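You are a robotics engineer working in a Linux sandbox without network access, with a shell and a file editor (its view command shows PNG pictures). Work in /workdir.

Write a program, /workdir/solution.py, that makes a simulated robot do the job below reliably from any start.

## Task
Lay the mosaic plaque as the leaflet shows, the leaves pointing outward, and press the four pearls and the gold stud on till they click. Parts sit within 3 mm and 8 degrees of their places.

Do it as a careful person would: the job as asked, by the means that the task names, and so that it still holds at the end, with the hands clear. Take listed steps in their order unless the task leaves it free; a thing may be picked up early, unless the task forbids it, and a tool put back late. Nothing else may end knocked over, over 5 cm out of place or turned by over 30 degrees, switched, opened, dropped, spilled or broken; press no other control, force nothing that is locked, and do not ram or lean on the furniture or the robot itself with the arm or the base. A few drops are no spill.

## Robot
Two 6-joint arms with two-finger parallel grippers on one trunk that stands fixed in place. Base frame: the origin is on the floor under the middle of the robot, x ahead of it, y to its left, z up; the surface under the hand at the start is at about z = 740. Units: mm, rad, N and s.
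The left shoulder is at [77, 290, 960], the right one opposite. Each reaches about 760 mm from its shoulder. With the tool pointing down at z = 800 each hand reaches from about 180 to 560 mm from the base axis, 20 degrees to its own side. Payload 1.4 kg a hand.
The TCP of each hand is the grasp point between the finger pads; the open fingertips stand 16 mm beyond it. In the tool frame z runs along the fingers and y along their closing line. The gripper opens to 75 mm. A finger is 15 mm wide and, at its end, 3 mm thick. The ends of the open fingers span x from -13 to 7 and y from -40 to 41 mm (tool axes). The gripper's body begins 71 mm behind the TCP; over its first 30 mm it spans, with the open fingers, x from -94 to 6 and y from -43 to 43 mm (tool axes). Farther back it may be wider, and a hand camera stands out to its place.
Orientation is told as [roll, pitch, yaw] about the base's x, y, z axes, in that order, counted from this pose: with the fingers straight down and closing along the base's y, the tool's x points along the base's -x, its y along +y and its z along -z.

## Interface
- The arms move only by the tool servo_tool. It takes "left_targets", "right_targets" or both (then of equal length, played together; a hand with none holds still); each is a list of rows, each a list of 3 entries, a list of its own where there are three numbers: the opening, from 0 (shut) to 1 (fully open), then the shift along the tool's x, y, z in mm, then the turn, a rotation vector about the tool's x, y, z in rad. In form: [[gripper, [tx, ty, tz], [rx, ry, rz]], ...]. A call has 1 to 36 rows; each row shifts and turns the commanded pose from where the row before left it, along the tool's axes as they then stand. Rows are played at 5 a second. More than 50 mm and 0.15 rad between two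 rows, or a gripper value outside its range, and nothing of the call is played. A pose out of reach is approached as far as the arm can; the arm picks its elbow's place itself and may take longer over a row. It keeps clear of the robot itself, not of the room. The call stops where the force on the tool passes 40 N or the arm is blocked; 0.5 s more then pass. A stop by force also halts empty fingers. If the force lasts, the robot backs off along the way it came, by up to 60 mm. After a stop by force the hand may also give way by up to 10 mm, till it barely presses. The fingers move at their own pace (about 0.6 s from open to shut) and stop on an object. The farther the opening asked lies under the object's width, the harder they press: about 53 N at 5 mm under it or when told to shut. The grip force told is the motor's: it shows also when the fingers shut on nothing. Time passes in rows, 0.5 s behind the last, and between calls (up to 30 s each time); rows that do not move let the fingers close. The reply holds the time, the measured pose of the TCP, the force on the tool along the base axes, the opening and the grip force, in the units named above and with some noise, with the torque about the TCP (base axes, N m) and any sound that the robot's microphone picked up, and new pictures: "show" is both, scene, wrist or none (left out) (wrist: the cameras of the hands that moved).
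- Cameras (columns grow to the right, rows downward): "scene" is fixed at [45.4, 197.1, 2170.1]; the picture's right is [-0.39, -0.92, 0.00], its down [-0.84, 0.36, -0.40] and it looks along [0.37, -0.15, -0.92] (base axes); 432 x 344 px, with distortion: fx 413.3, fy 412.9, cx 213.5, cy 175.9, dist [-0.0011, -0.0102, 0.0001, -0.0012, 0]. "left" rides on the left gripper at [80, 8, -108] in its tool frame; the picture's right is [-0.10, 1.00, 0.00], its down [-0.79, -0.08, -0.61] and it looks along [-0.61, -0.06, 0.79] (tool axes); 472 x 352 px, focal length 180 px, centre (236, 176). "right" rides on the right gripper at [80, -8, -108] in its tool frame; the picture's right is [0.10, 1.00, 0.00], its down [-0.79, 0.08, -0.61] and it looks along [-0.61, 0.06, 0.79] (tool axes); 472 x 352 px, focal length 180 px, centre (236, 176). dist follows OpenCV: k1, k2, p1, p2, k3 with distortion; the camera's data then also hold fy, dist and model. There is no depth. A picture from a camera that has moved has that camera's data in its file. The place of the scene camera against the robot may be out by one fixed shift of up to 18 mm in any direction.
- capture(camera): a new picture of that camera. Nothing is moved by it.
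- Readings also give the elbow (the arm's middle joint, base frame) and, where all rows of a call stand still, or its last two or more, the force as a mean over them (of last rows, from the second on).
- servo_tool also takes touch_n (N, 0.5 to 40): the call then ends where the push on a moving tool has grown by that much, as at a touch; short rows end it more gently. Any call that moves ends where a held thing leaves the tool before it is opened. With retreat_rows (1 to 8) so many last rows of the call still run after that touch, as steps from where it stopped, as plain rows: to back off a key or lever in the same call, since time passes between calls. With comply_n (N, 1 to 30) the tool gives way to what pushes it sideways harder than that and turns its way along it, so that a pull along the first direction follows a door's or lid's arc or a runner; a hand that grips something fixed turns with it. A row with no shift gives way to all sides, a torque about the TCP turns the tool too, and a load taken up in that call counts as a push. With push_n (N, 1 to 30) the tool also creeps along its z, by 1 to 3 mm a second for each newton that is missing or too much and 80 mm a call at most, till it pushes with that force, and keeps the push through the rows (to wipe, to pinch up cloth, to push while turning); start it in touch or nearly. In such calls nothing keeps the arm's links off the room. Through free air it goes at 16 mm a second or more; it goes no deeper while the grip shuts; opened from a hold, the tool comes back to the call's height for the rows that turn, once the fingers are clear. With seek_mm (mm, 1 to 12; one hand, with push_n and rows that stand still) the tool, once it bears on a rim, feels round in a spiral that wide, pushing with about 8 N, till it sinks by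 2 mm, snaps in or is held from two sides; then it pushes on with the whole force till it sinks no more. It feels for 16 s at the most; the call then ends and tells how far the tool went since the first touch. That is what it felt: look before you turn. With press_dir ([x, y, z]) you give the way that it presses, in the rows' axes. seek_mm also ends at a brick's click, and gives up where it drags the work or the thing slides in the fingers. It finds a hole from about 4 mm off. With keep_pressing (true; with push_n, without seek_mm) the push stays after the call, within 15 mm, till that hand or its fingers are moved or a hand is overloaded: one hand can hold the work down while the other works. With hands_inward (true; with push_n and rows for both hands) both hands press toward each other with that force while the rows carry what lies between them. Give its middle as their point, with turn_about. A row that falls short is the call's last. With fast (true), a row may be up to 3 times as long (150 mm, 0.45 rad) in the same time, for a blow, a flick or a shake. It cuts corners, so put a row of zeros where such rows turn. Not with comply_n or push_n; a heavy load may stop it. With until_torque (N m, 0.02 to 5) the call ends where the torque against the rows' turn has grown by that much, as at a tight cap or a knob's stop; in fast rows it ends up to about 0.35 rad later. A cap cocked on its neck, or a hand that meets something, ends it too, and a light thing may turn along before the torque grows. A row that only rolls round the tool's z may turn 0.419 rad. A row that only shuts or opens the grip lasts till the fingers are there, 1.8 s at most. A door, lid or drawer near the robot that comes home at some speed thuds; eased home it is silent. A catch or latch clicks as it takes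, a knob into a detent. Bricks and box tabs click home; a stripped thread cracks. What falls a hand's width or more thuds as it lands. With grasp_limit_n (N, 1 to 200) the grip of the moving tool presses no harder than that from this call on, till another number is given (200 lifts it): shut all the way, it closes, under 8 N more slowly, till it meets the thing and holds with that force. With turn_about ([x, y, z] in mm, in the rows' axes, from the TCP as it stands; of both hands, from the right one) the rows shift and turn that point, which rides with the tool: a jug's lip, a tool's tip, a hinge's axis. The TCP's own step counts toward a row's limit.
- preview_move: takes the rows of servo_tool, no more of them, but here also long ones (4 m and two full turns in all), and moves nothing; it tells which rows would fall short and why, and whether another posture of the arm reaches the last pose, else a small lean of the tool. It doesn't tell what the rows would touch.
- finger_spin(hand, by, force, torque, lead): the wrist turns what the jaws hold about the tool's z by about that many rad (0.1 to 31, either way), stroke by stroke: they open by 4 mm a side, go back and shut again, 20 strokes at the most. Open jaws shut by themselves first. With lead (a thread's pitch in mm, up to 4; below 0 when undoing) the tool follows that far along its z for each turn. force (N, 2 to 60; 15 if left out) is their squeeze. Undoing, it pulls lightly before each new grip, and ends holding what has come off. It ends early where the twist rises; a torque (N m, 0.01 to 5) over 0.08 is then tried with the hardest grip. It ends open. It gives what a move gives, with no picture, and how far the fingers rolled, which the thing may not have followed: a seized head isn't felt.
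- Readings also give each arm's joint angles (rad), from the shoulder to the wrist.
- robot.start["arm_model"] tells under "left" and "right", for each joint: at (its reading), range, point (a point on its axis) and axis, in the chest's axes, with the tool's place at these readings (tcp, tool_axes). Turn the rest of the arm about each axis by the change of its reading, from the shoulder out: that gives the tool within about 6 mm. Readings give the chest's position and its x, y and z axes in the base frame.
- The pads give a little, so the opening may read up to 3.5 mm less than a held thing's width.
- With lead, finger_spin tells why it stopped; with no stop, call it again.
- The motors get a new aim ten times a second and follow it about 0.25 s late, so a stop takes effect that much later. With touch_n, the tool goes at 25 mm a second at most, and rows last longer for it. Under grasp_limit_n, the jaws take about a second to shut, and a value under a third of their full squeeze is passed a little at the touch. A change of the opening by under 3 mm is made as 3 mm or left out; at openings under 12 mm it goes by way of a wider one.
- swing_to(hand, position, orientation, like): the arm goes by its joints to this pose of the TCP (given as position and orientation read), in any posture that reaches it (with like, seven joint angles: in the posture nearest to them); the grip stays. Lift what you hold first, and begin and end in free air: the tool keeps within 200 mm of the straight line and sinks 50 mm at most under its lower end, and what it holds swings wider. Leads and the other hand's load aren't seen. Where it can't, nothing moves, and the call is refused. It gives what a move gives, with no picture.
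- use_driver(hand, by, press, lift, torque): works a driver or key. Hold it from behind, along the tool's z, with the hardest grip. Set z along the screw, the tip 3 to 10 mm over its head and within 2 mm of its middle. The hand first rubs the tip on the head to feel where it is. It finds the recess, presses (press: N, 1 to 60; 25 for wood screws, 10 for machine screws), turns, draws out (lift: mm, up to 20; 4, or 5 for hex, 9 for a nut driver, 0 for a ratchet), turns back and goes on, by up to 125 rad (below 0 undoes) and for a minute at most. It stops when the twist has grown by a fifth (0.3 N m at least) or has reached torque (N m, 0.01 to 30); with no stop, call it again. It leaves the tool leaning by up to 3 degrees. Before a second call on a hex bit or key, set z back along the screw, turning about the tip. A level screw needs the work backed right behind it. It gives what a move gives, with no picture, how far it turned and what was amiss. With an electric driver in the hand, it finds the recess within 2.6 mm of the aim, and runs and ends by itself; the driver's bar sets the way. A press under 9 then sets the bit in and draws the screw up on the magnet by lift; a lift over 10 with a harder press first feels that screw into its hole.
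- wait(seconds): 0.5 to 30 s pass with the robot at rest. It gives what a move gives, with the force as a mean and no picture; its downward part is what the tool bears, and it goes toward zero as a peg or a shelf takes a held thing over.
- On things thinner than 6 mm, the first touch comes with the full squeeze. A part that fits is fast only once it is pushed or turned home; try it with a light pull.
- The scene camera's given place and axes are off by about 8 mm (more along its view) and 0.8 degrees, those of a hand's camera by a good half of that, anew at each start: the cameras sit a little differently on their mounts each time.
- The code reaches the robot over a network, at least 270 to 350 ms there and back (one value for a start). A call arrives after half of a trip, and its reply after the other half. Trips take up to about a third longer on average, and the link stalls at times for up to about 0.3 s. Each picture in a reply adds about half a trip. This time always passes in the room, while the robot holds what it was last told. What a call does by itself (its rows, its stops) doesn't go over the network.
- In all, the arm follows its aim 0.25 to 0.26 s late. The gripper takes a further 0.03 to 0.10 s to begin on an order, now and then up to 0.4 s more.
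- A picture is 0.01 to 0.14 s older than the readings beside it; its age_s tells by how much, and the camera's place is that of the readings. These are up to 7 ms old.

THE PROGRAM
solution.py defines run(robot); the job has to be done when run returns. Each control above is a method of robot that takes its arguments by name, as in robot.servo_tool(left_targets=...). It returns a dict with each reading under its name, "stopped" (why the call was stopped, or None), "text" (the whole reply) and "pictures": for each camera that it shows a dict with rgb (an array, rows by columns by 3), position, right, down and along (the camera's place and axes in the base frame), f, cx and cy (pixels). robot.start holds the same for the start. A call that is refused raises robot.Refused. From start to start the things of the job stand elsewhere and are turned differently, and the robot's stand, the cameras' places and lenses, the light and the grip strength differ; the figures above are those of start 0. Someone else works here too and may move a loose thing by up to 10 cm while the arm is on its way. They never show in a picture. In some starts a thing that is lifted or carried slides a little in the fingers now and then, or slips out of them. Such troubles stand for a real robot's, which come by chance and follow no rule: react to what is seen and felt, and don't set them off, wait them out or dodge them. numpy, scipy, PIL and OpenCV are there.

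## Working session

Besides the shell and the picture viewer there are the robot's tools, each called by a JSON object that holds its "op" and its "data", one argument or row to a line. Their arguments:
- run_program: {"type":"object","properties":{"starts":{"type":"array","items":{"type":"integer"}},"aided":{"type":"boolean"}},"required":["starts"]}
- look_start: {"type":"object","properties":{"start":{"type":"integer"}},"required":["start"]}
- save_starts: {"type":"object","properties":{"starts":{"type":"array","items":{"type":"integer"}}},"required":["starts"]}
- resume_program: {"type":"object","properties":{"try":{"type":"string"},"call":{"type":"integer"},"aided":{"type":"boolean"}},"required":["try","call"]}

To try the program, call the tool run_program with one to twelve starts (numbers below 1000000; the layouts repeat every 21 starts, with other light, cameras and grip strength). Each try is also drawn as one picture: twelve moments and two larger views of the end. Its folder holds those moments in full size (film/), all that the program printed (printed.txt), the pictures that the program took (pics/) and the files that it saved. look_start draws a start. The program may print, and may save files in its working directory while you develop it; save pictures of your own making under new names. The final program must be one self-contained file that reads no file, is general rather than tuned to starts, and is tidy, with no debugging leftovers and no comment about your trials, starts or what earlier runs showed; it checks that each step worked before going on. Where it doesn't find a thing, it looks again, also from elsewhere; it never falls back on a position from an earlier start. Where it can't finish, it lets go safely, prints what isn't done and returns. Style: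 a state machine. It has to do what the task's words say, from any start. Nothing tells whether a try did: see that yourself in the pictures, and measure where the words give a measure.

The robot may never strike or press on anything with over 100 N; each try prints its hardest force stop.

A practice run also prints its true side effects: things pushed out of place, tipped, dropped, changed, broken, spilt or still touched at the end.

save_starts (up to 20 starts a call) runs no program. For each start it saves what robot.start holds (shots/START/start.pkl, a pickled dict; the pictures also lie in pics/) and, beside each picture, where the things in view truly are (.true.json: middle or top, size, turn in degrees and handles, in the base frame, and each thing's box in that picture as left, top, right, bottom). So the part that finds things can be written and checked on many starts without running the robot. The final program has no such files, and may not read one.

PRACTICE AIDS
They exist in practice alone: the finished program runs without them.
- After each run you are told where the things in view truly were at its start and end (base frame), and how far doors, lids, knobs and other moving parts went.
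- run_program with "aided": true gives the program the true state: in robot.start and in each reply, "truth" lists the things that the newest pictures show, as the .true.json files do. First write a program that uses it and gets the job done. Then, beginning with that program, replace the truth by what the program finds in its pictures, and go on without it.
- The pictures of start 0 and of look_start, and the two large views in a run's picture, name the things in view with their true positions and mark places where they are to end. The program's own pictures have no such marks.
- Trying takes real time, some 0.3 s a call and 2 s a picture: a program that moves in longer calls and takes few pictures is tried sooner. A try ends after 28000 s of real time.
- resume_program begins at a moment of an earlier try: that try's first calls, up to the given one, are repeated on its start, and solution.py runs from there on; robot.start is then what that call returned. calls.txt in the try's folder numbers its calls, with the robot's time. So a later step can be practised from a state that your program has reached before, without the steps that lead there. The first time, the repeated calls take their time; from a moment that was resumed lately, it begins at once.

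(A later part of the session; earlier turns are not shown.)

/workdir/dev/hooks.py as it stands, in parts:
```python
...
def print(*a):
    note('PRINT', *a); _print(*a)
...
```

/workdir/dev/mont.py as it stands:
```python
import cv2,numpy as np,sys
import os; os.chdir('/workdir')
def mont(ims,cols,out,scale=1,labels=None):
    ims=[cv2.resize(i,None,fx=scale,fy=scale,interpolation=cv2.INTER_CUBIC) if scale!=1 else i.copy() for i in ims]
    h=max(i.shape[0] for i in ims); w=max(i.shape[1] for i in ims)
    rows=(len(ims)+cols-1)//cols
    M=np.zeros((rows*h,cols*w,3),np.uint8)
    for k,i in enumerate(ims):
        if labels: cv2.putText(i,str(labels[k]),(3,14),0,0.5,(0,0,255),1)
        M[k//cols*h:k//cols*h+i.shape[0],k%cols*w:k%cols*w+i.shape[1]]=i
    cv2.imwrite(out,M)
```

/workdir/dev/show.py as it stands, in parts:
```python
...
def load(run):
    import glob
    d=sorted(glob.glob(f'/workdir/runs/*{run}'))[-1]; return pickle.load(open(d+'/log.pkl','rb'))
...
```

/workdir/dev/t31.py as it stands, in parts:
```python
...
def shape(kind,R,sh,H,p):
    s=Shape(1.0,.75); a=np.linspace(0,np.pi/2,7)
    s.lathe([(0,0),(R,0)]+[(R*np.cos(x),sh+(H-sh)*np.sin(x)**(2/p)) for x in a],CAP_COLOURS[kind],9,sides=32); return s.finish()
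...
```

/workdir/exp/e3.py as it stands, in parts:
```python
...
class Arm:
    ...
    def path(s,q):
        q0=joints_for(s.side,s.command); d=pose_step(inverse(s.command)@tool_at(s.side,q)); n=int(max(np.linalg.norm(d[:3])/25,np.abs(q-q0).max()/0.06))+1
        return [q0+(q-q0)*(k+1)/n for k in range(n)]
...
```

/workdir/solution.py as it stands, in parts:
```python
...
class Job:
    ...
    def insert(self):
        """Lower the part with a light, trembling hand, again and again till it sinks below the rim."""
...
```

View /workdir/runs/031_start324/film.png

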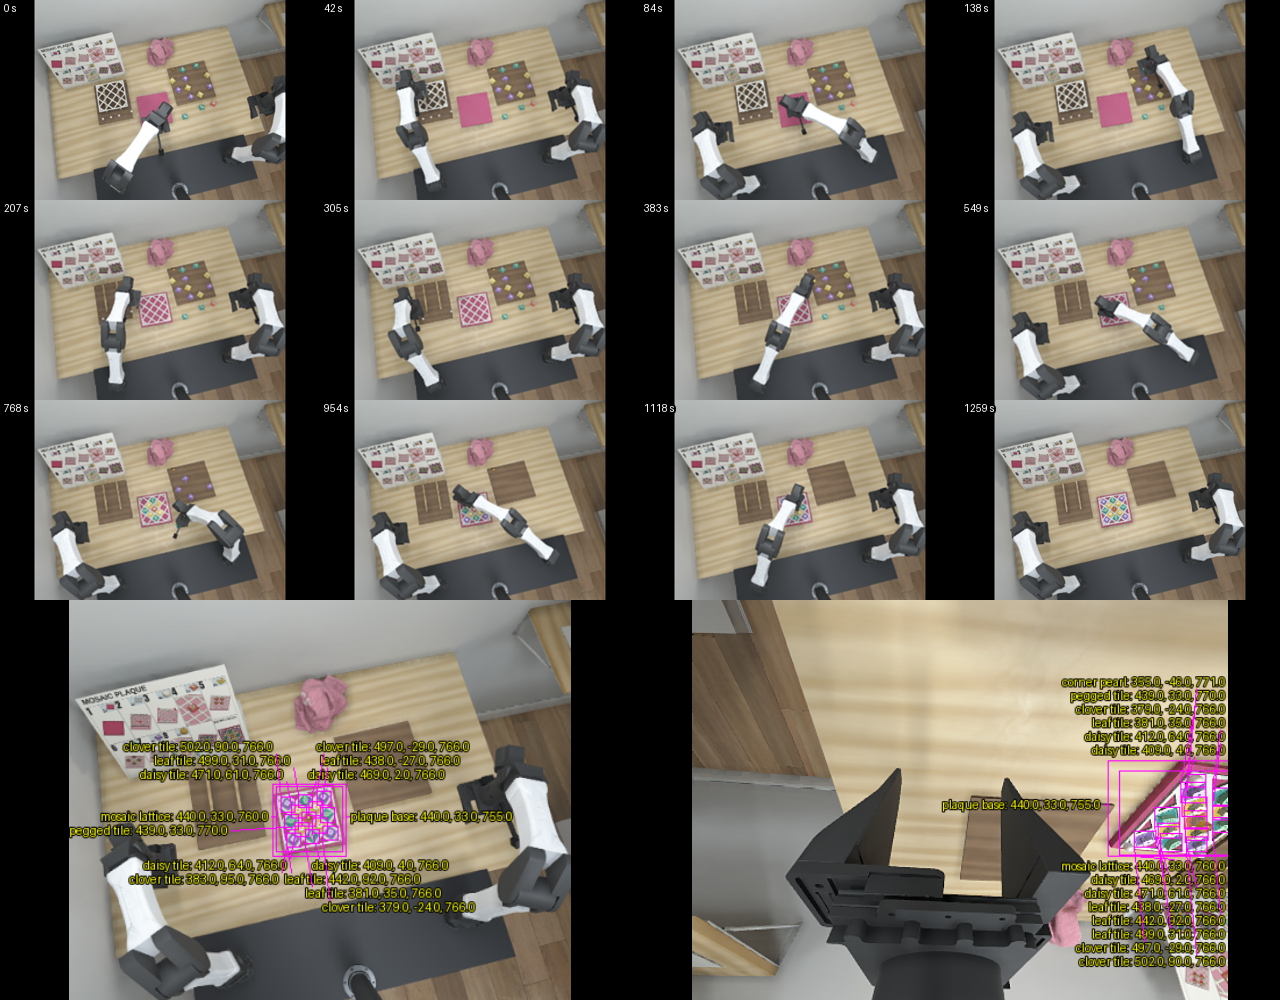

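```bash
cd /workdir && cmp solution.py runs/031_start324/solution.py && echo same; cat runs/031_start324/pics/307_left.json; echo; cat > dev/ends2.py <<'EOF'
# usage: ends2.py -> v/a.png, v/b.png: last wrist picture of each plain run, cropped on the plaque
import glob, json, sys, cv2, numpy as np
sys.path.insert(0,'/workdir/dev')
from mont import mont
B={20:(378,171),315:(494,46),317:(407,136),319:(502,73),320:(415,-10),322:(394,47),324:(440,33),326:(457,35),329:(501,28),331:(409,102),333:(461,48),334:(466,135)}
ims=[];lab=[]
for s,(x,y) in B.items():
    f=sorted(glob.glob(f'/workdir/runs/031_start{s}/pics/*.png'),key=lambda p:int(p.split('/')[-1].split('_')[0]))[-1]
    c=json.load(open(f[:-4]+'.json')); im=cv2.imread(f)
    R=np.array([c['right'],c['down'],c['along']]); p=np.array(c['position'])
    q=(np.array([[x+a,y+b,765] for a in(-115,115) for b in(-115,115)])-p)@R.T
    u=q[:,:2]/q[:,2:]*c['f']+[c['cx'],c['cy']]
    lo=np.maximum(u.min(0),0).astype(int); hi=np.minimum(u.max(0),(472,260)).astype(int)
    im=im[lo[1]:hi[1],lo[0]:hi[0]]
    z=min(600/im.shape[1],480/im.shape[0]); ims.append(cv2.resize(im,None,fx=z,fy=z,interpolation=cv2.INTER_CUBIC)); lab.append(f'{s} '+f.split('/')[-1])
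mont(ims[:6],3,'v/a.png',1,lab[:6]); mont(ims[6:],3,'v/b.png',1,lab[6:])
EOF
python3 dev/ends2.py; sed -n 2040,2297p solution.py
```

```text
same
{"position": [377.8, 103.9, 930.1], "right": [0.7136, 0.6995, -0.0361], "down": [0.5197, -0.4943, 0.6969], "along": [0.4698, -0.5161, -0.7162], "f": 180.5, "cx": 236.0, "cy": 176.0, "age_s": 0.044}
            self.look(point, distance, swing)
        return self.choose

    def search(self):
        """Look closer at what might have been the missing part, then all over the table from new angles."""
        leads = np.array([point for kind, point in self.scout.leads if kind == self.kind]).reshape(-1, 3)
        self.searches += 1
        if self.searches > SEARCH_LOOKS:
            return self.finish
        if len(leads) and self.searches % 3:
            near = np.linalg.norm(leads[:, None] - leads, axis=2) < 30
            point, distance = leads[near[np.argmax(near.sum(1))]].mean(0), 185
        else:
            self.sweeps += 1
            points = SEARCH_POINTS[np.argsort(SEARCH_POINTS[:, 1] * (-1 if self.kind in ("lattice", "pearl") else 1))]
            point = np.r_[points[self.sweeps % len(points)], TABLE + BOARD]
            distance = 300 if self.kind == "lattice" else 225
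        self.use(self.nearest_arm(point))
        self.arm.opening = FULL_GAP
        known = len(self.scout.leads)
        self.look(point, distance, (0, 0.5, -0.5)[self.searches % 3])
        again = [lead for kind, lead in self.scout.leads[known:]
                 if kind == "pearl" and np.linalg.norm(lead - point) < 10]
        if again and self.kind == "pearl" and over_base(self.world.find("base"), point) and not self.loose():
            self.scout.presume((point + again[0]) / 2)
        self.scout.leads = [lead for lead in self.scout.leads if np.linalg.norm(lead[1] - point) > 30]
        return self.choose

    def examine(self):
        """Look at a cap from another side, since one picture seldom shows which way up it is."""
        cap, swing = self.thing, EXAMINE_SWINGS[self.looks]
        self.looks += 1
        self.arm.opening = FULL_GAP
        view = self.travel(viewpoint(self.arm, middle_of(cap), 170, swing, 0.1))
        self.scout.review(view, cap)
        self.study(view, cap)
        return self.choose

    def approach(self):
        """Look at the part from just above its grasp, and plan anew if it is not as it seemed."""
        arm, thing, planned = self.arm, self.thing, self.thing.pose
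        arm.opening = min(self.width + GRASP_ROOM, FULL_GAP)
        view = self.study(self.travel(self.over(thing.pose @ self.grasp_pose, 40)), thing)
        self.replans += 1
        if (self.replans < 4 and thing.odds is not None and thing in self.world.things
                and self.scout.review(view, thing)):
            return self.choose
        if thing.last_view is not view and not thing.presumed:
            self.scout.forget(thing)
            self.replans = 0
            raise Trouble(f"the {self.kind} is not where it was")
        change = pose_step(inverse(planned) @ thing.pose)
        moved = np.linalg.norm(change[:3]) > 3.5 or np.linalg.norm(change[3:]) > 0.12
        return self.choose if moved and self.replans < 4 else self.grasp

    def grasp(self):
        arm, thing = self.arm, self.thing
        self.replans = self.looks = 0
        self.servo(lambda: thing.pose @ self.grasp_pose, 2.2, 3, thing)
        if thing not in self.world.things:
            raise Trouble(f"the {self.kind} has gone out of sight")
        miss = apply(arm.hand, PINCH) - apply(thing.pose @ self.grasp_pose, PINCH)
        if miss[2] > (min(2.2 + 0.6 * self.failures, 3.5) if self.kind in CAP_COLOURS else 3.5):
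            if clearance(hand_points(arm, arm.hand, arm.gap), self.scout.heights(thing)) > 4:
                self.scout.obstacles += [apply(arm.hand, rings[0]) for rings in finger_rings(arm.gap)]
            raise Trouble(f"the fingers do not get down beside the {self.kind}")
        if np.linalg.norm(miss) > 5:
            raise Trouble(f"the hand does not get to the {self.kind}")
        self.station, grip = arm.hand, inverse(arm.hand) @ thing.pose
        self.world.remove(thing)
        self.dropped = middle_of(thing)
        if self.kind == "lattice" and not self.scout.on_plaque(thing):
            self.scout.obstacles.append(apply(thing.pose, np.c_[square(LATTICE_SIDE), np.zeros(4)]))
        view = arm.grip(0, self.over(arm.hand, 22), GRIP_FORCES[self.kind])
        if arm.gap < GRASPS[self.kind].widths.min() - 8:
            raise Trouble(f"the grasp missed the {self.kind}")
        arm.load = self.gripped(pose((0, -apply(grip @ self.grasp_pose, PINCH)[1], 0)) @ grip)
        self.dropped = None
        self.study(view)
        return self.carry

    def carry(self):
        """Take the part over its seat; if it needs another grasp first, to a free spot or back to where it lay."""
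        arm = self.arm
        cost, self.seat, goal = self.planner().put(arm, arm.load.failures > 1)
        if cost >= HOPELESS:
            return self.set_down
        if self.seat is None:
            self.station = raised(goal, TABLE - self.lowest(goal))
            return self.set_down
        self.turn, arm.load.planned_grip = goal, arm.load.grip
        view = self.study(self.travel(self.seated(RIMS[self.kind] + 13)))
        return self.insert if self.shows_plaque(view) else self.find_plaque

    def find_plaque(self):
        """Look for the plaque from farther off, since it may have been moved."""
        carrier = self.world.find(self.seat.carrier)
        self.arm.load.failures += 1
        for swing in (0, 0.6, -0.6):
            point = carrier.position + min(self.failures, 3) * RANDOM.normal(0, (25, 25, 0))
            view = self.look(point, 300, swing)
            if carrier.last_view is view or self.scout.relocate(view, carrier):
                return self.carry
        raise Trouble("the plaque is not to be seen")

    def insert(self):
        """Lower the part with a light, trembling hand, again and again till it sinks below the rim."""
        arm, rim, carrier = self.arm, RIMS[self.kind], self.world.find(self.seat.carrier)
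        arm.heard, hover = "", rim + HOVERS[self.kind]
        for attempt, (shift, yaw) in enumerate(CAP_TRIES if self.kind in CAP_COLOURS else INSERT_TRIES):
            if attempt or self.miss(self.seated(hover)) > 2.5:
                view = self.servo(lambda: self.seated(hover), 2.2, 2, carrier)
                if not attempt and not self.shows_plaque(view):
                    return self.find_plaque
            self.lower(attempt, shift, yaw)
            self.world.loosen(self.stack(), (0.8, 0.8, 0, 0, 0, 0.006))
            if self.load_offset()[2] > rim / 2 - 1.3:
                self.study(arm.capture(), carrier)
            if self.load_offset()[2] < DEPTHS[self.kind]:
                return self.press if self.kind in CAP_COLOURS else self.release
        arm.load.failures += 1
        raise Trouble(f"the {self.kind} does not go in")

    def lower(self, attempt, shift, yaw):
        arm, rim = self.arm, RIMS[self.kind]
        centre = shift * unit(arm.mount[:3, 3] * (1, 0, 0) @ arm.hand[:3, :3].T @ self.seat.pose[:3, :2])

        def pushing(height, at=0):
            return arm.bearing(self.seated(height, centre + at, yaw), -1.5 * UP)

        radius = SPIRAL_RADII[self.kind] + 0.3 * attempt
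        spiral = [(pushing(rim - 0.5, radius * point), 1) for point in SPIRAL] if radius else []
        arm.glide((arm.joints_for(self.seated(rim + 1.5, centre, yaw)), 3), (pushing(rim - 0.5), 4), *spiral,
                  (pushing(rim - 6), 5 if radius else 12), *[(pushing(2), 6)] * (rim > 8), tremble=0.7)

    def press(self):
        """Push the cap straight down, harder and harder, till it is heard to snap or slides off its peg."""
        arm, start = self.arm, self.arm.hand

        def snapped():
            return arm.heard.rfind("snap") > arm.heard.rfind("pop")

        for force in PRESS_FORCES:
            if snapped() or np.linalg.norm((arm.hand - start)[:2, 3]) > 6:
                break
            arm.glide((arm.bearing(self.seated(), -force * UP), 4), tremble=0.3)
        arm.glide((arm.bearing(self.seated(), -3 * UP), 5), tremble=0)
        if not snapped():
            arm.load.failures += 1
            raise Trouble(f"the {self.kind} did not click on")
        return self.release

    def release(self):
        """Let go, and look whether the part sits in its place."""
        seat, carrier = self.seat, self.world.find(self.seat.carrier)
        offset = seat.offset @ flat_pose(0, 0, 0, self.turn)
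        self.searches = 0
        if self.kind == "lattice":
            view = self.let_go()
            carrier.shape = COVERED_BASE
            lattice = self.world.add("lattice", carrier.pose @ offset, (1.5, 1.5, 3, 0.03, 0.03, 0.02))
            self.study(view)
            error = pose_step(inverse(carrier.pose @ offset) @ lattice.pose)
            seat.done = lattice.placed = lattice.last_view is view and np.abs(error * (1, 1, 1, 80, 80, 80)).max() < 2.5
            if not seat.done:
                raise Trouble("the lattice does not sit on the base")
            self.world.tie(lattice, carrier, offset, (0.4, 0.4, 0.2, 0.002, 0.002, 0.004))
        else:
            seat.done, seat.votes, self.scout.laid[seat] = True, 0.0, offset
            view = self.study(self.let_go())
            if self.kind in TILE_COLOURS:
                seat.votes = self.scout.sits(view, seat)
                self.verify([seat], seat.pose[:3, 3])
        self.failures = 0
        return self.choose

    def verify(self, seats, point):
        """Look at laid tiles from several sides till each is seen flat in its cell; one that is not is laid anew."""
        for swing in (0, 0.7, -0.7):
            unsure = [seat for seat in seats if -1.5 < seat.votes < 1]
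            if unsure:
                self.arm.opening = FULL_GAP
                view = self.look(point, 175, swing)
                for seat in unsure:
                    seat.votes += self.scout.sits(view, seat)
        for seat in seats:
            seat.checks += 1
            if seat.votes < 0.7 * (1 - seat.checks):
                seat.done, self.inspected, self.dropped = False, False, seat.pose[:3, 3] + 8 * UP
                del self.scout.laid[seat]
                raise Trouble(f"a {seat.kind} tile does not sit in its cell")

    def let_go(self):
        arm, opening = self.arm, self.arm.gap + GRASP_ROOM
        arm.load = None
        try:
            return arm.grip(opening, self.over(arm.hand, 45))
        except Trouble:
            return arm.grip(opening, self.over(arm.hand, 45))

    def set_down(self):
        """Put the part down, to grasp it anew."""
        arm = self.arm
        self.study(self.travel(raised(self.station, 12)))
        arm.glide((arm.bearing(self.station, -2 * UP), 8))
        self.dropped = apply(arm.hand @ arm.load.grip, arm.load.shape.middle)
        self.study(self.let_go())
        return self.choose

    def recover(self):
        """Rise from whatever went wrong, and go on with the part if it is still in the fingers."""
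        arm = self.arm
        self.failures += 1
        if self.failures >= MOST_FAILURES:
            return self.finish
        if arm.load:
            arm.play([arm.aim] * 4)
        if arm.load and not self.holding():
            self.dropped = np.r_[apply(arm.hand, PINCH)[:2], TABLE + BASE_HEIGHT]
            arm.load = None
        if not arm.load:
            arm.grip(max(arm.gap + GRASP_ROOM, 30))
        if arm.hand[2, 3] < TABLE + 90:
            self.study(arm.move(self.over(arm.hand, 30), picture=True))
        if not arm.load:
            return self.choose
        arm.load.failures += 1
        return self.carry

    def inspect(self):
        """Look all tiles over once more before the stud goes on."""
        seats = [seat for seat in self.seats if seat.kind in TILE_COLOURS]
        for seat in seats:
            seat.votes = 0.5 * (seat.votes >= 1)
        self.inspected = True
        self.verify(seats, self.world.find("lattice").position)
        return self.choose

    def finish(self):
        """Let go of what is still held, take the hand away, and tell what is not done."""
        arm = self.arm
        try:
            if arm.load:
                arm.play(arm.course(raised(arm.hand, TABLE - self.lowest(arm.hand)), pace=5), touch_n=8)
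        except Trouble:
            pass
        try:
            if arm.load:
                self.let_go()
            self.travel(PARKING[arm.side], picture=False, settle=False)
        except Trouble as trouble:
            print(trouble)
        missing = [seat.kind for seat in self.seats if not seat.done]
        print("Not laid: " + ", ".join(missing) if missing else "The plaque is laid.")


def run(robot):
    Job(robot).run()
```

View /workdir/v/a.png

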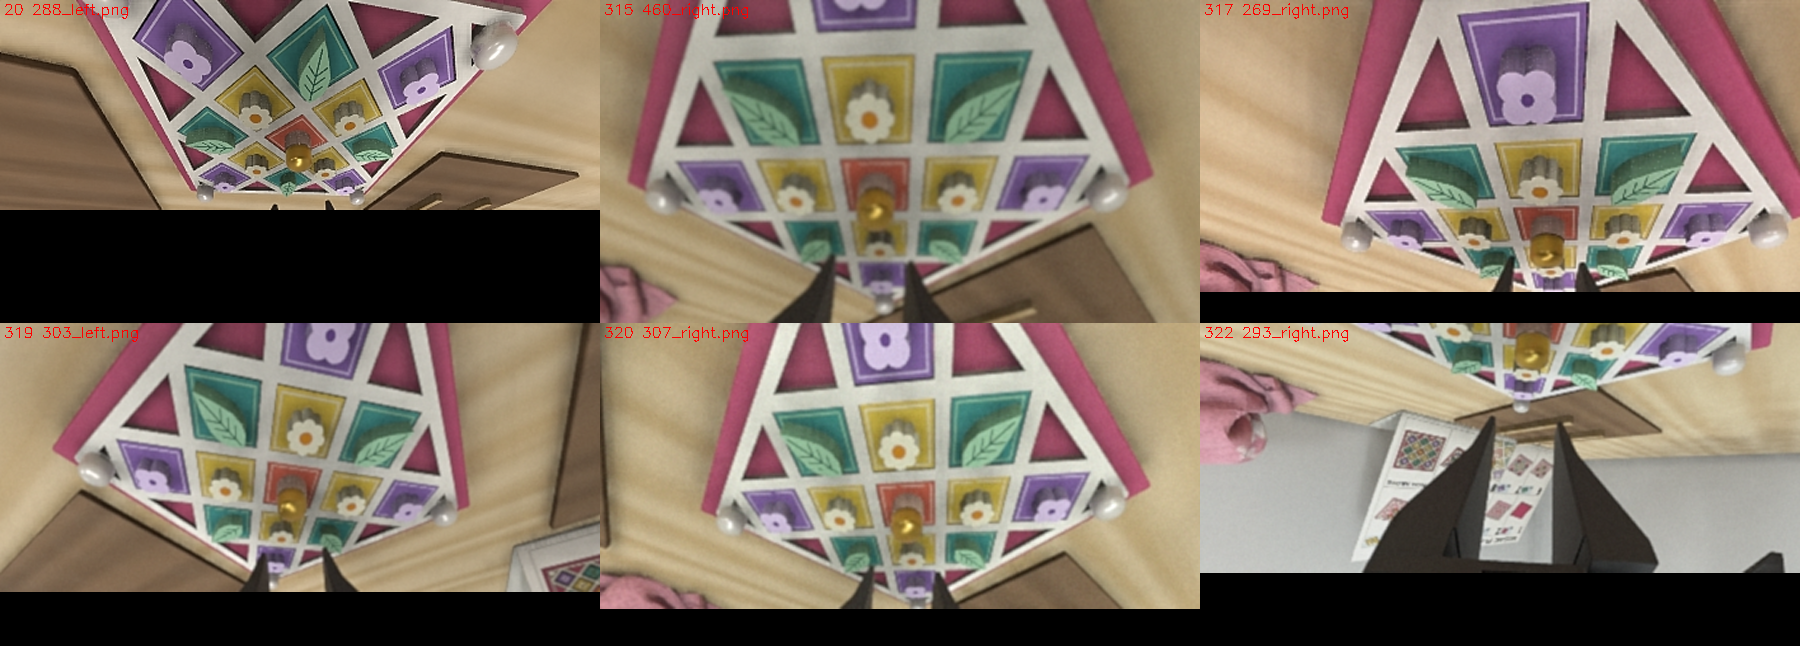

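View /workdir/v/b.png

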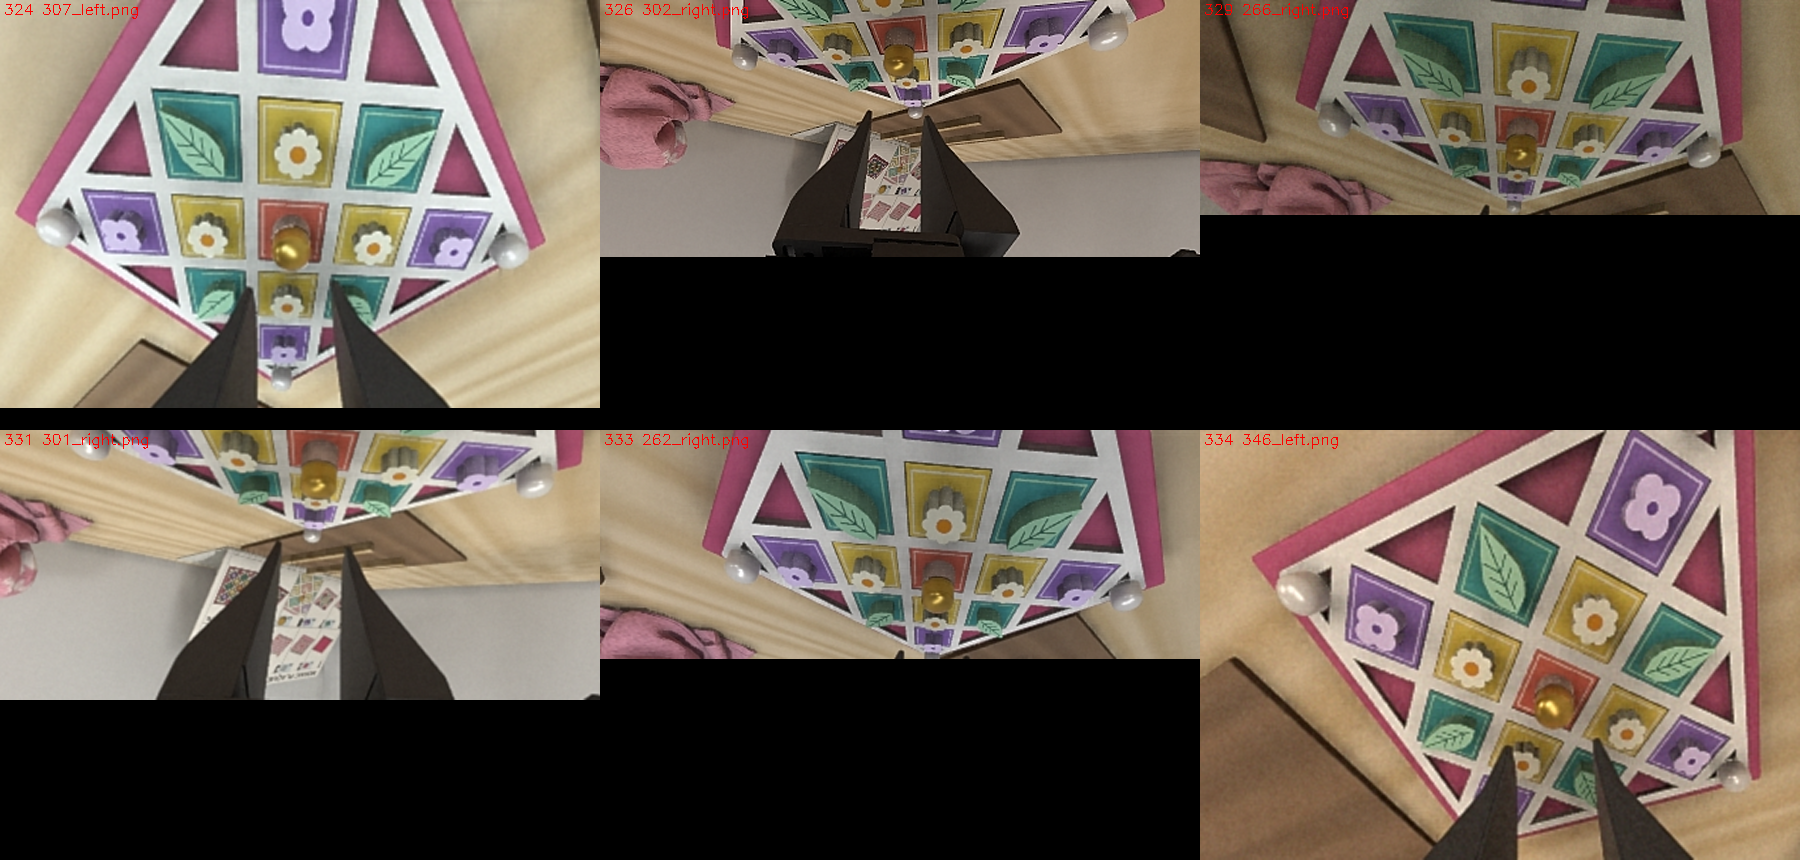

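```bash
cd /workdir && cat > dev/corners.py <<'EOF'
# each corner of each plaque in the latest picture that shows it well
import glob, json, sys, cv2, numpy as np
sys.path.insert(0,'/workdir/dev')
from mont import mont
B={20:(378,171,-172),315:(494,46,-89),317:(407,136,102),319:(502,73,-90),320:(415,-10,-179),322:(394,47,-3),324:(440,33,178),326:(457,35,102),329:(501,28,-8),331:(409,102,180),333:(461,48,-3),334:(466,135,173)}
ims=[];lab=[]
for s,(x,y,t) in B.items():
    fs=sorted(glob.glob(f'/workdir/runs/031_start{s}/pics/*.png'),key=lambda p:-int(p.split('/')[-1].split('_')[0]))
    for k in range(4):
        a=np.radians(t+45+90*k); P=np.array([x+116*np.cos(a),y+116*np.sin(a),771])
        for f in fs:
            if 'scene' in f: continue
            c=json.load(open(f[:-4]+'.json'))
            R=np.array([c['right'],c['down'],c['along']]); q=R@(P-np.array(c['position']))
            if q[2]<40 or q[2]>230: continue
            u=q[:2]/q[2]*c['f']+[c['cx'],c['cy']]; r=int(34*c['f']/q[2])
            if not(r*.6<u[0]<472-r*.6 and r*.6<u[1]<165): continue
            im=cv2.getRectSubPix(cv2.imread(f),(2*r,2*r),tuple(u))
            ims.append(cv2.resize(im,(190,190),interpolation=cv2.INTER_CUBIC)); lab.append(f"{s} {f.split('/')[-1][:3]}/{fs[0].split('/')[-1][:3]}")
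            break
        else:
            ims.append(np.zeros((190,190,3),np.uint8)); lab.append(s)
mont(ims,8,'v/c.png',1,lab)
EOF
python3 dev/corners.py
cat > dev/measure.py <<'EOF'
import numpy as np
D={20:((378,171,-172),(378,171,-172),[(403,205,8),(344,196,-82),(353,138,-82),(412,146,8)],[(437,180,-82),(319,163,98),(387,113,-172),(369,230,8)],[(428,239,-82),(328,104,-172),(446,121,-82),(310,221,-172)],(378,172,-82)),
315:((494,46,-89),(494,46,-179),[(464,75,91),(465,16,1),(523,76,-179),(524,17,1)],[(495,-13,-179),(493,105,1),(553,47,-89),(435,45,91)],[(435,-14,-89),(554,-12,1),(553,106,91),(433,104,-89)],(494,46,-89)),
317:((407,136,102),(407,136,-168),[(442,113,12),(384,100,12),(372,159,12),(430,171,12)],[(419,77,-168),(465,148,-78),(395,194,12),(349,123,102)],[(336,182,-78),(477,90,-168),(453,206,-78),(361,65,-168)],(407,136,102)),
319:((502,73,-90),(502,74,-180),[(472,43,0),(472,103,0),(532,103,0),(532,44,-90)],[(561,73,-90),(442,73,90),(502,133,0),(502,14,-180)],[(442,14,0),(442,133,-90),(561,134,0),(561,14,-180)],(501,74,-90)),
320:((415,-10,-179),(415,-9,-89),[(385,19,91),(446,-39,1),(444,21,91),(386,-40,1)],[(356,-11,91),(416,-69,-179),(475,-8,-89),(414,50,1)],[(354,49,-89),(476,-68,-179),(473,51,-89),(357,-70,-179)],(415,-9,-179)),
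322:((394,47,-3),(394,47,-93),[(422,16,-3),(365,78,177),(425,75,87),(363,19,87)],[(334,50,87),(453,44,-93),(396,106,-2),(391,-12,177)],[(331,-10,177),(337,109,-93),(450,-15,-93),(456,104,177)],(393,47,-3)),
324:((440,33,178),(440,33,-92),[(469,2,-2),(409,4,-2),(412,64,-92),(471,61,88)],[(438,-27,178),(442,92,-2),(381,35,88),(499,31,-92)],[(383,95,-92),(497,-29,88),(379,-24,-92),(502,90,178)],(439,33,-92)),
326:((457,35,102),(456,35,-78),[(434,0,12),(492,12,12),(480,70,12),(421,58,12)],[(444,93,12),(469,-23,-168),(515,47,-78),(398,23,102)],[(502,105,102),(386,81,-78),(411,-36,-78),(526,-11,-168)],(456,35,-78)),
329:((501,28,-8),(501,28,-99),[(468,3,-8),(535,53,-98),(526,-6,-8),(476,62,-8)],[(493,-31,172),(560,19,-98),(443,37,82),(510,87,-8)],[(569,78,82),(451,95,172),(434,-22,-98),(551,-39,172)],(501,28,-99)),
331:((409,102,180),(410,102,180),[(439,72,0),(439,131,90),(379,72,0),(380,132,180)],[(409,43,180),(469,102,-90),(350,102,90),(409,161,0)],[(468,42,-90),(469,162,90),(350,162,-90),(350,43,180)],(410,103,-90)),
333:((461,48,-3),(461,47,-93),[(489,16,-3),(430,19,-93),(433,79,87),(492,76,177)],[(458,-12,177),(520,45,-93),(402,50,87),(464,107,-3)],[(523,104,-3),(399,-9,-93),(518,-15,-93),(405,109,177)],(461,47,-93)),
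334:((466,135,173),(465,136,173),[(492,102,-7),(440,168,-7),(433,109,83),(499,161,83)],[(525,128,-97),(473,194,-7),(407,142,83),(459,76,173)],[(413,202,173),(517,69,173),(531,187,-97),(399,83,173)],(465,136,-97))}
w=lambda a,p:(a+p/2)%p-p/2
for s,(b,la,da,le,cl,pe) in D.items():
    e=[];an=[]
    for ps,r,o,kind in(([la,pe],0,0,''),(da,42,45,''),(le,59.4,0,'leaf'),(cl,84,45,'')):
        for x,y,t in ps:
            A=b[2]+o+90*np.arange(4); d=np.hypot(b[0]+r*np.cos(np.radians(A))-x,b[1]+r*np.sin(np.radians(A))-y); k=d.argmin()
            e.append(d[k]); an.append(abs(w(t-(A[k]-90),360)) if kind else abs(w(t-b[2],90)))
    print(s,round(max(e),1),'mm',max(an),'deg')
EOF
python3 dev/measure.py
```

```text
20 1.1 mm 0.0 deg
315 0.8 mm 0.0 deg
317 1.0 mm 0.0 deg
319 1.7 mm 0.0 deg
320 1.1 mm 0.0 deg
322 1.2 mm 1.0 deg
324 1.0 mm 0.0 deg
326 1.5 mm 0.0 deg
329 1.1 mm 1.0 deg
331 1.4 mm 0.0 deg
333 1.4 mm 0.0 deg
334 1.5 mm 0.0 deg
```

View /workdir/v/c.png

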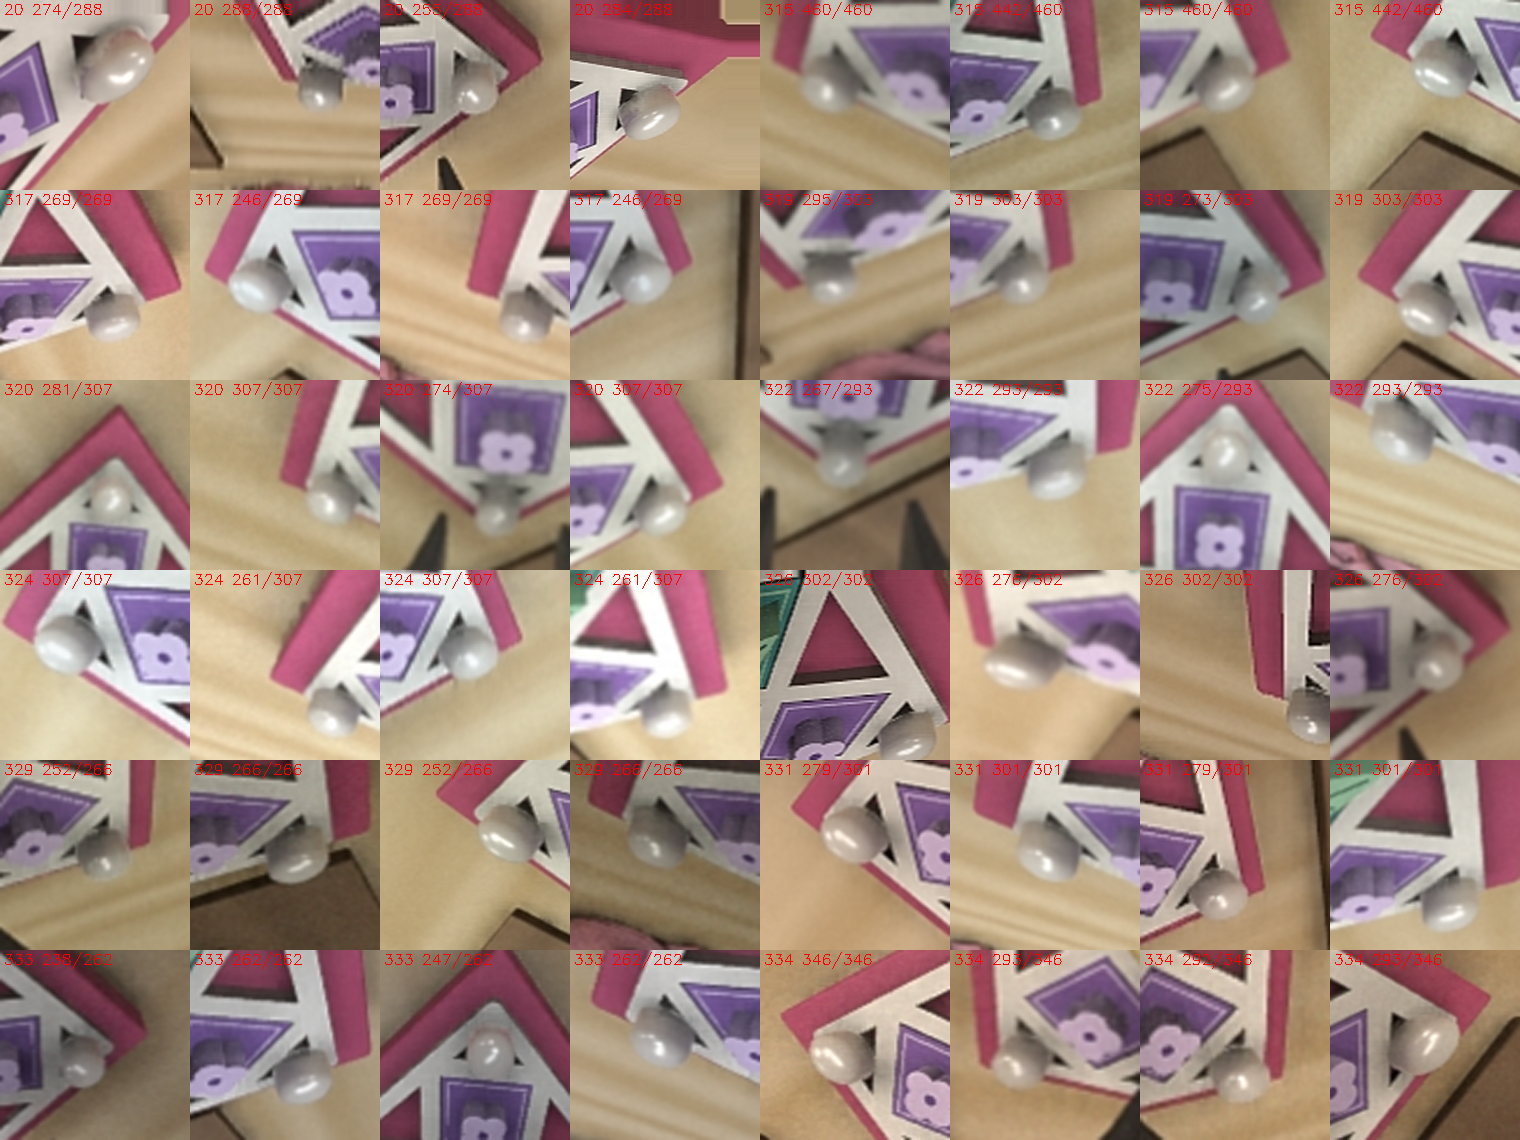

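View /workdir/runs/031_start315/film.png

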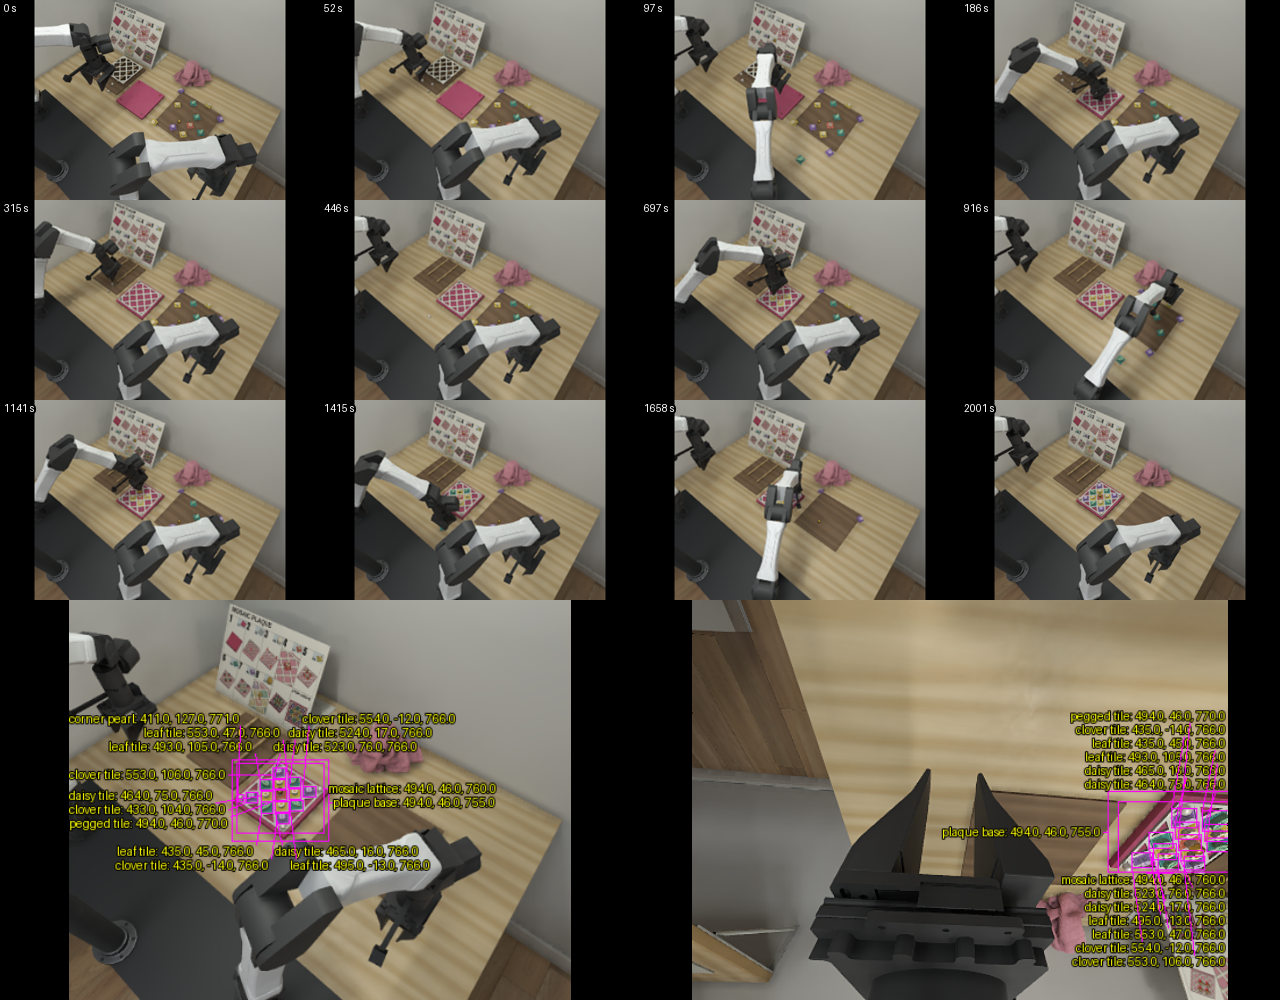

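```bash
cd /workdir && grep -n -B14 -A4 "seems to have slipped" solution.py; for s in 20 315 317 319 320 322 324 326 329 331 333 334; do cmp -s solution.py runs/031_start$s/solution.py || echo "differs $s"; done
```

```text
1883-        fits = [fit_pose([(view, load.shape)], hand @ load.slipped(step), slack, FINE, others, 2, load.pose)
1884-                for step in steps]
1885-        return min(fits, key=lambda fit: fit.misfit)
1886-
1887-    def check_cap(self, view):
1888-        """A glossy cap shows too poorly in the fingers to be measured finely, so only a plain slip counts."""
1889-        load = self.arm.load
1890-        still = self.load_fit(view, NUDGES[:1], load.spread((0.3, 0.3, 0.3, 0.01, 0.01, 0.01)))
1891-        if still.misfit > 0.3:
1892-            fit = self.load_fit(view, SLIDES, load.spread((0.4, 0.3, 3, 0.01, 0.05, 0.01)))
1893-            if fit.score > 0.7 and fit.misfit < still.misfit - 0.2:
1894-                load.grip = load.grip @ inverse(load.pose) @ fit.pose
1895-
1896-    def check_load(self, view):
1897:        """Measure how the part sits in the fingers, and look wider if it seems to have slipped."""
1898-        load = self.arm.load
1899-        doubt = load.doubt + load.spread((0.3, 0.15, 0.3, 0.004, 0.015, 0.008))
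1900-        wide = load.spread((4, 1, 4, 0.08, 0.25, 0.2))
1901-        fit = self.load_fit(view, NUDGES, 4 * doubt + load.spread((1, 0.5, 1, 0.02, 0.04, 0.04)))
--
1931-
1932-    def servo(self, goal, tolerance, tries, focus):
1933-        """Move and look till the hand stands at the pose that goal() gives."""
1934-        for _ in range(tries):
1935-            view = self.study(self.arm.move(goal(), picture=True), focus)
1936-            if self.miss(goal()) < tolerance:
1937-                break
1938-        return view
1939-
1940-    def seated(self, height=0.0, shift=(0, 0), yaw=0.0):
1941-        """The hand's pose at which its load is this far above the seat, shifted and turned in the seat's axes."""
1942-        load = self.arm.load
1943-        slip = pose_step(inverse(load.planned_grip) @ load.grip)
1944-        if np.linalg.norm(slip[:3]) > 6 or np.linalg.norm(slip[3:]) > 0.14:
1945:            raise Trouble(f"the {self.kind} seems to have slipped")
1946-        return self.seat.pose @ flat_pose(*shift, height, self.turn + yaw) @ inverse(load.grip)
1947-
1948-    def load_offset(self):
1949-        return pose_step(inverse(self.seat.pose @ flat_pose(0, 0, 0, self.turn)) @ self.arm.hand @ self.arm.load.grip)
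```

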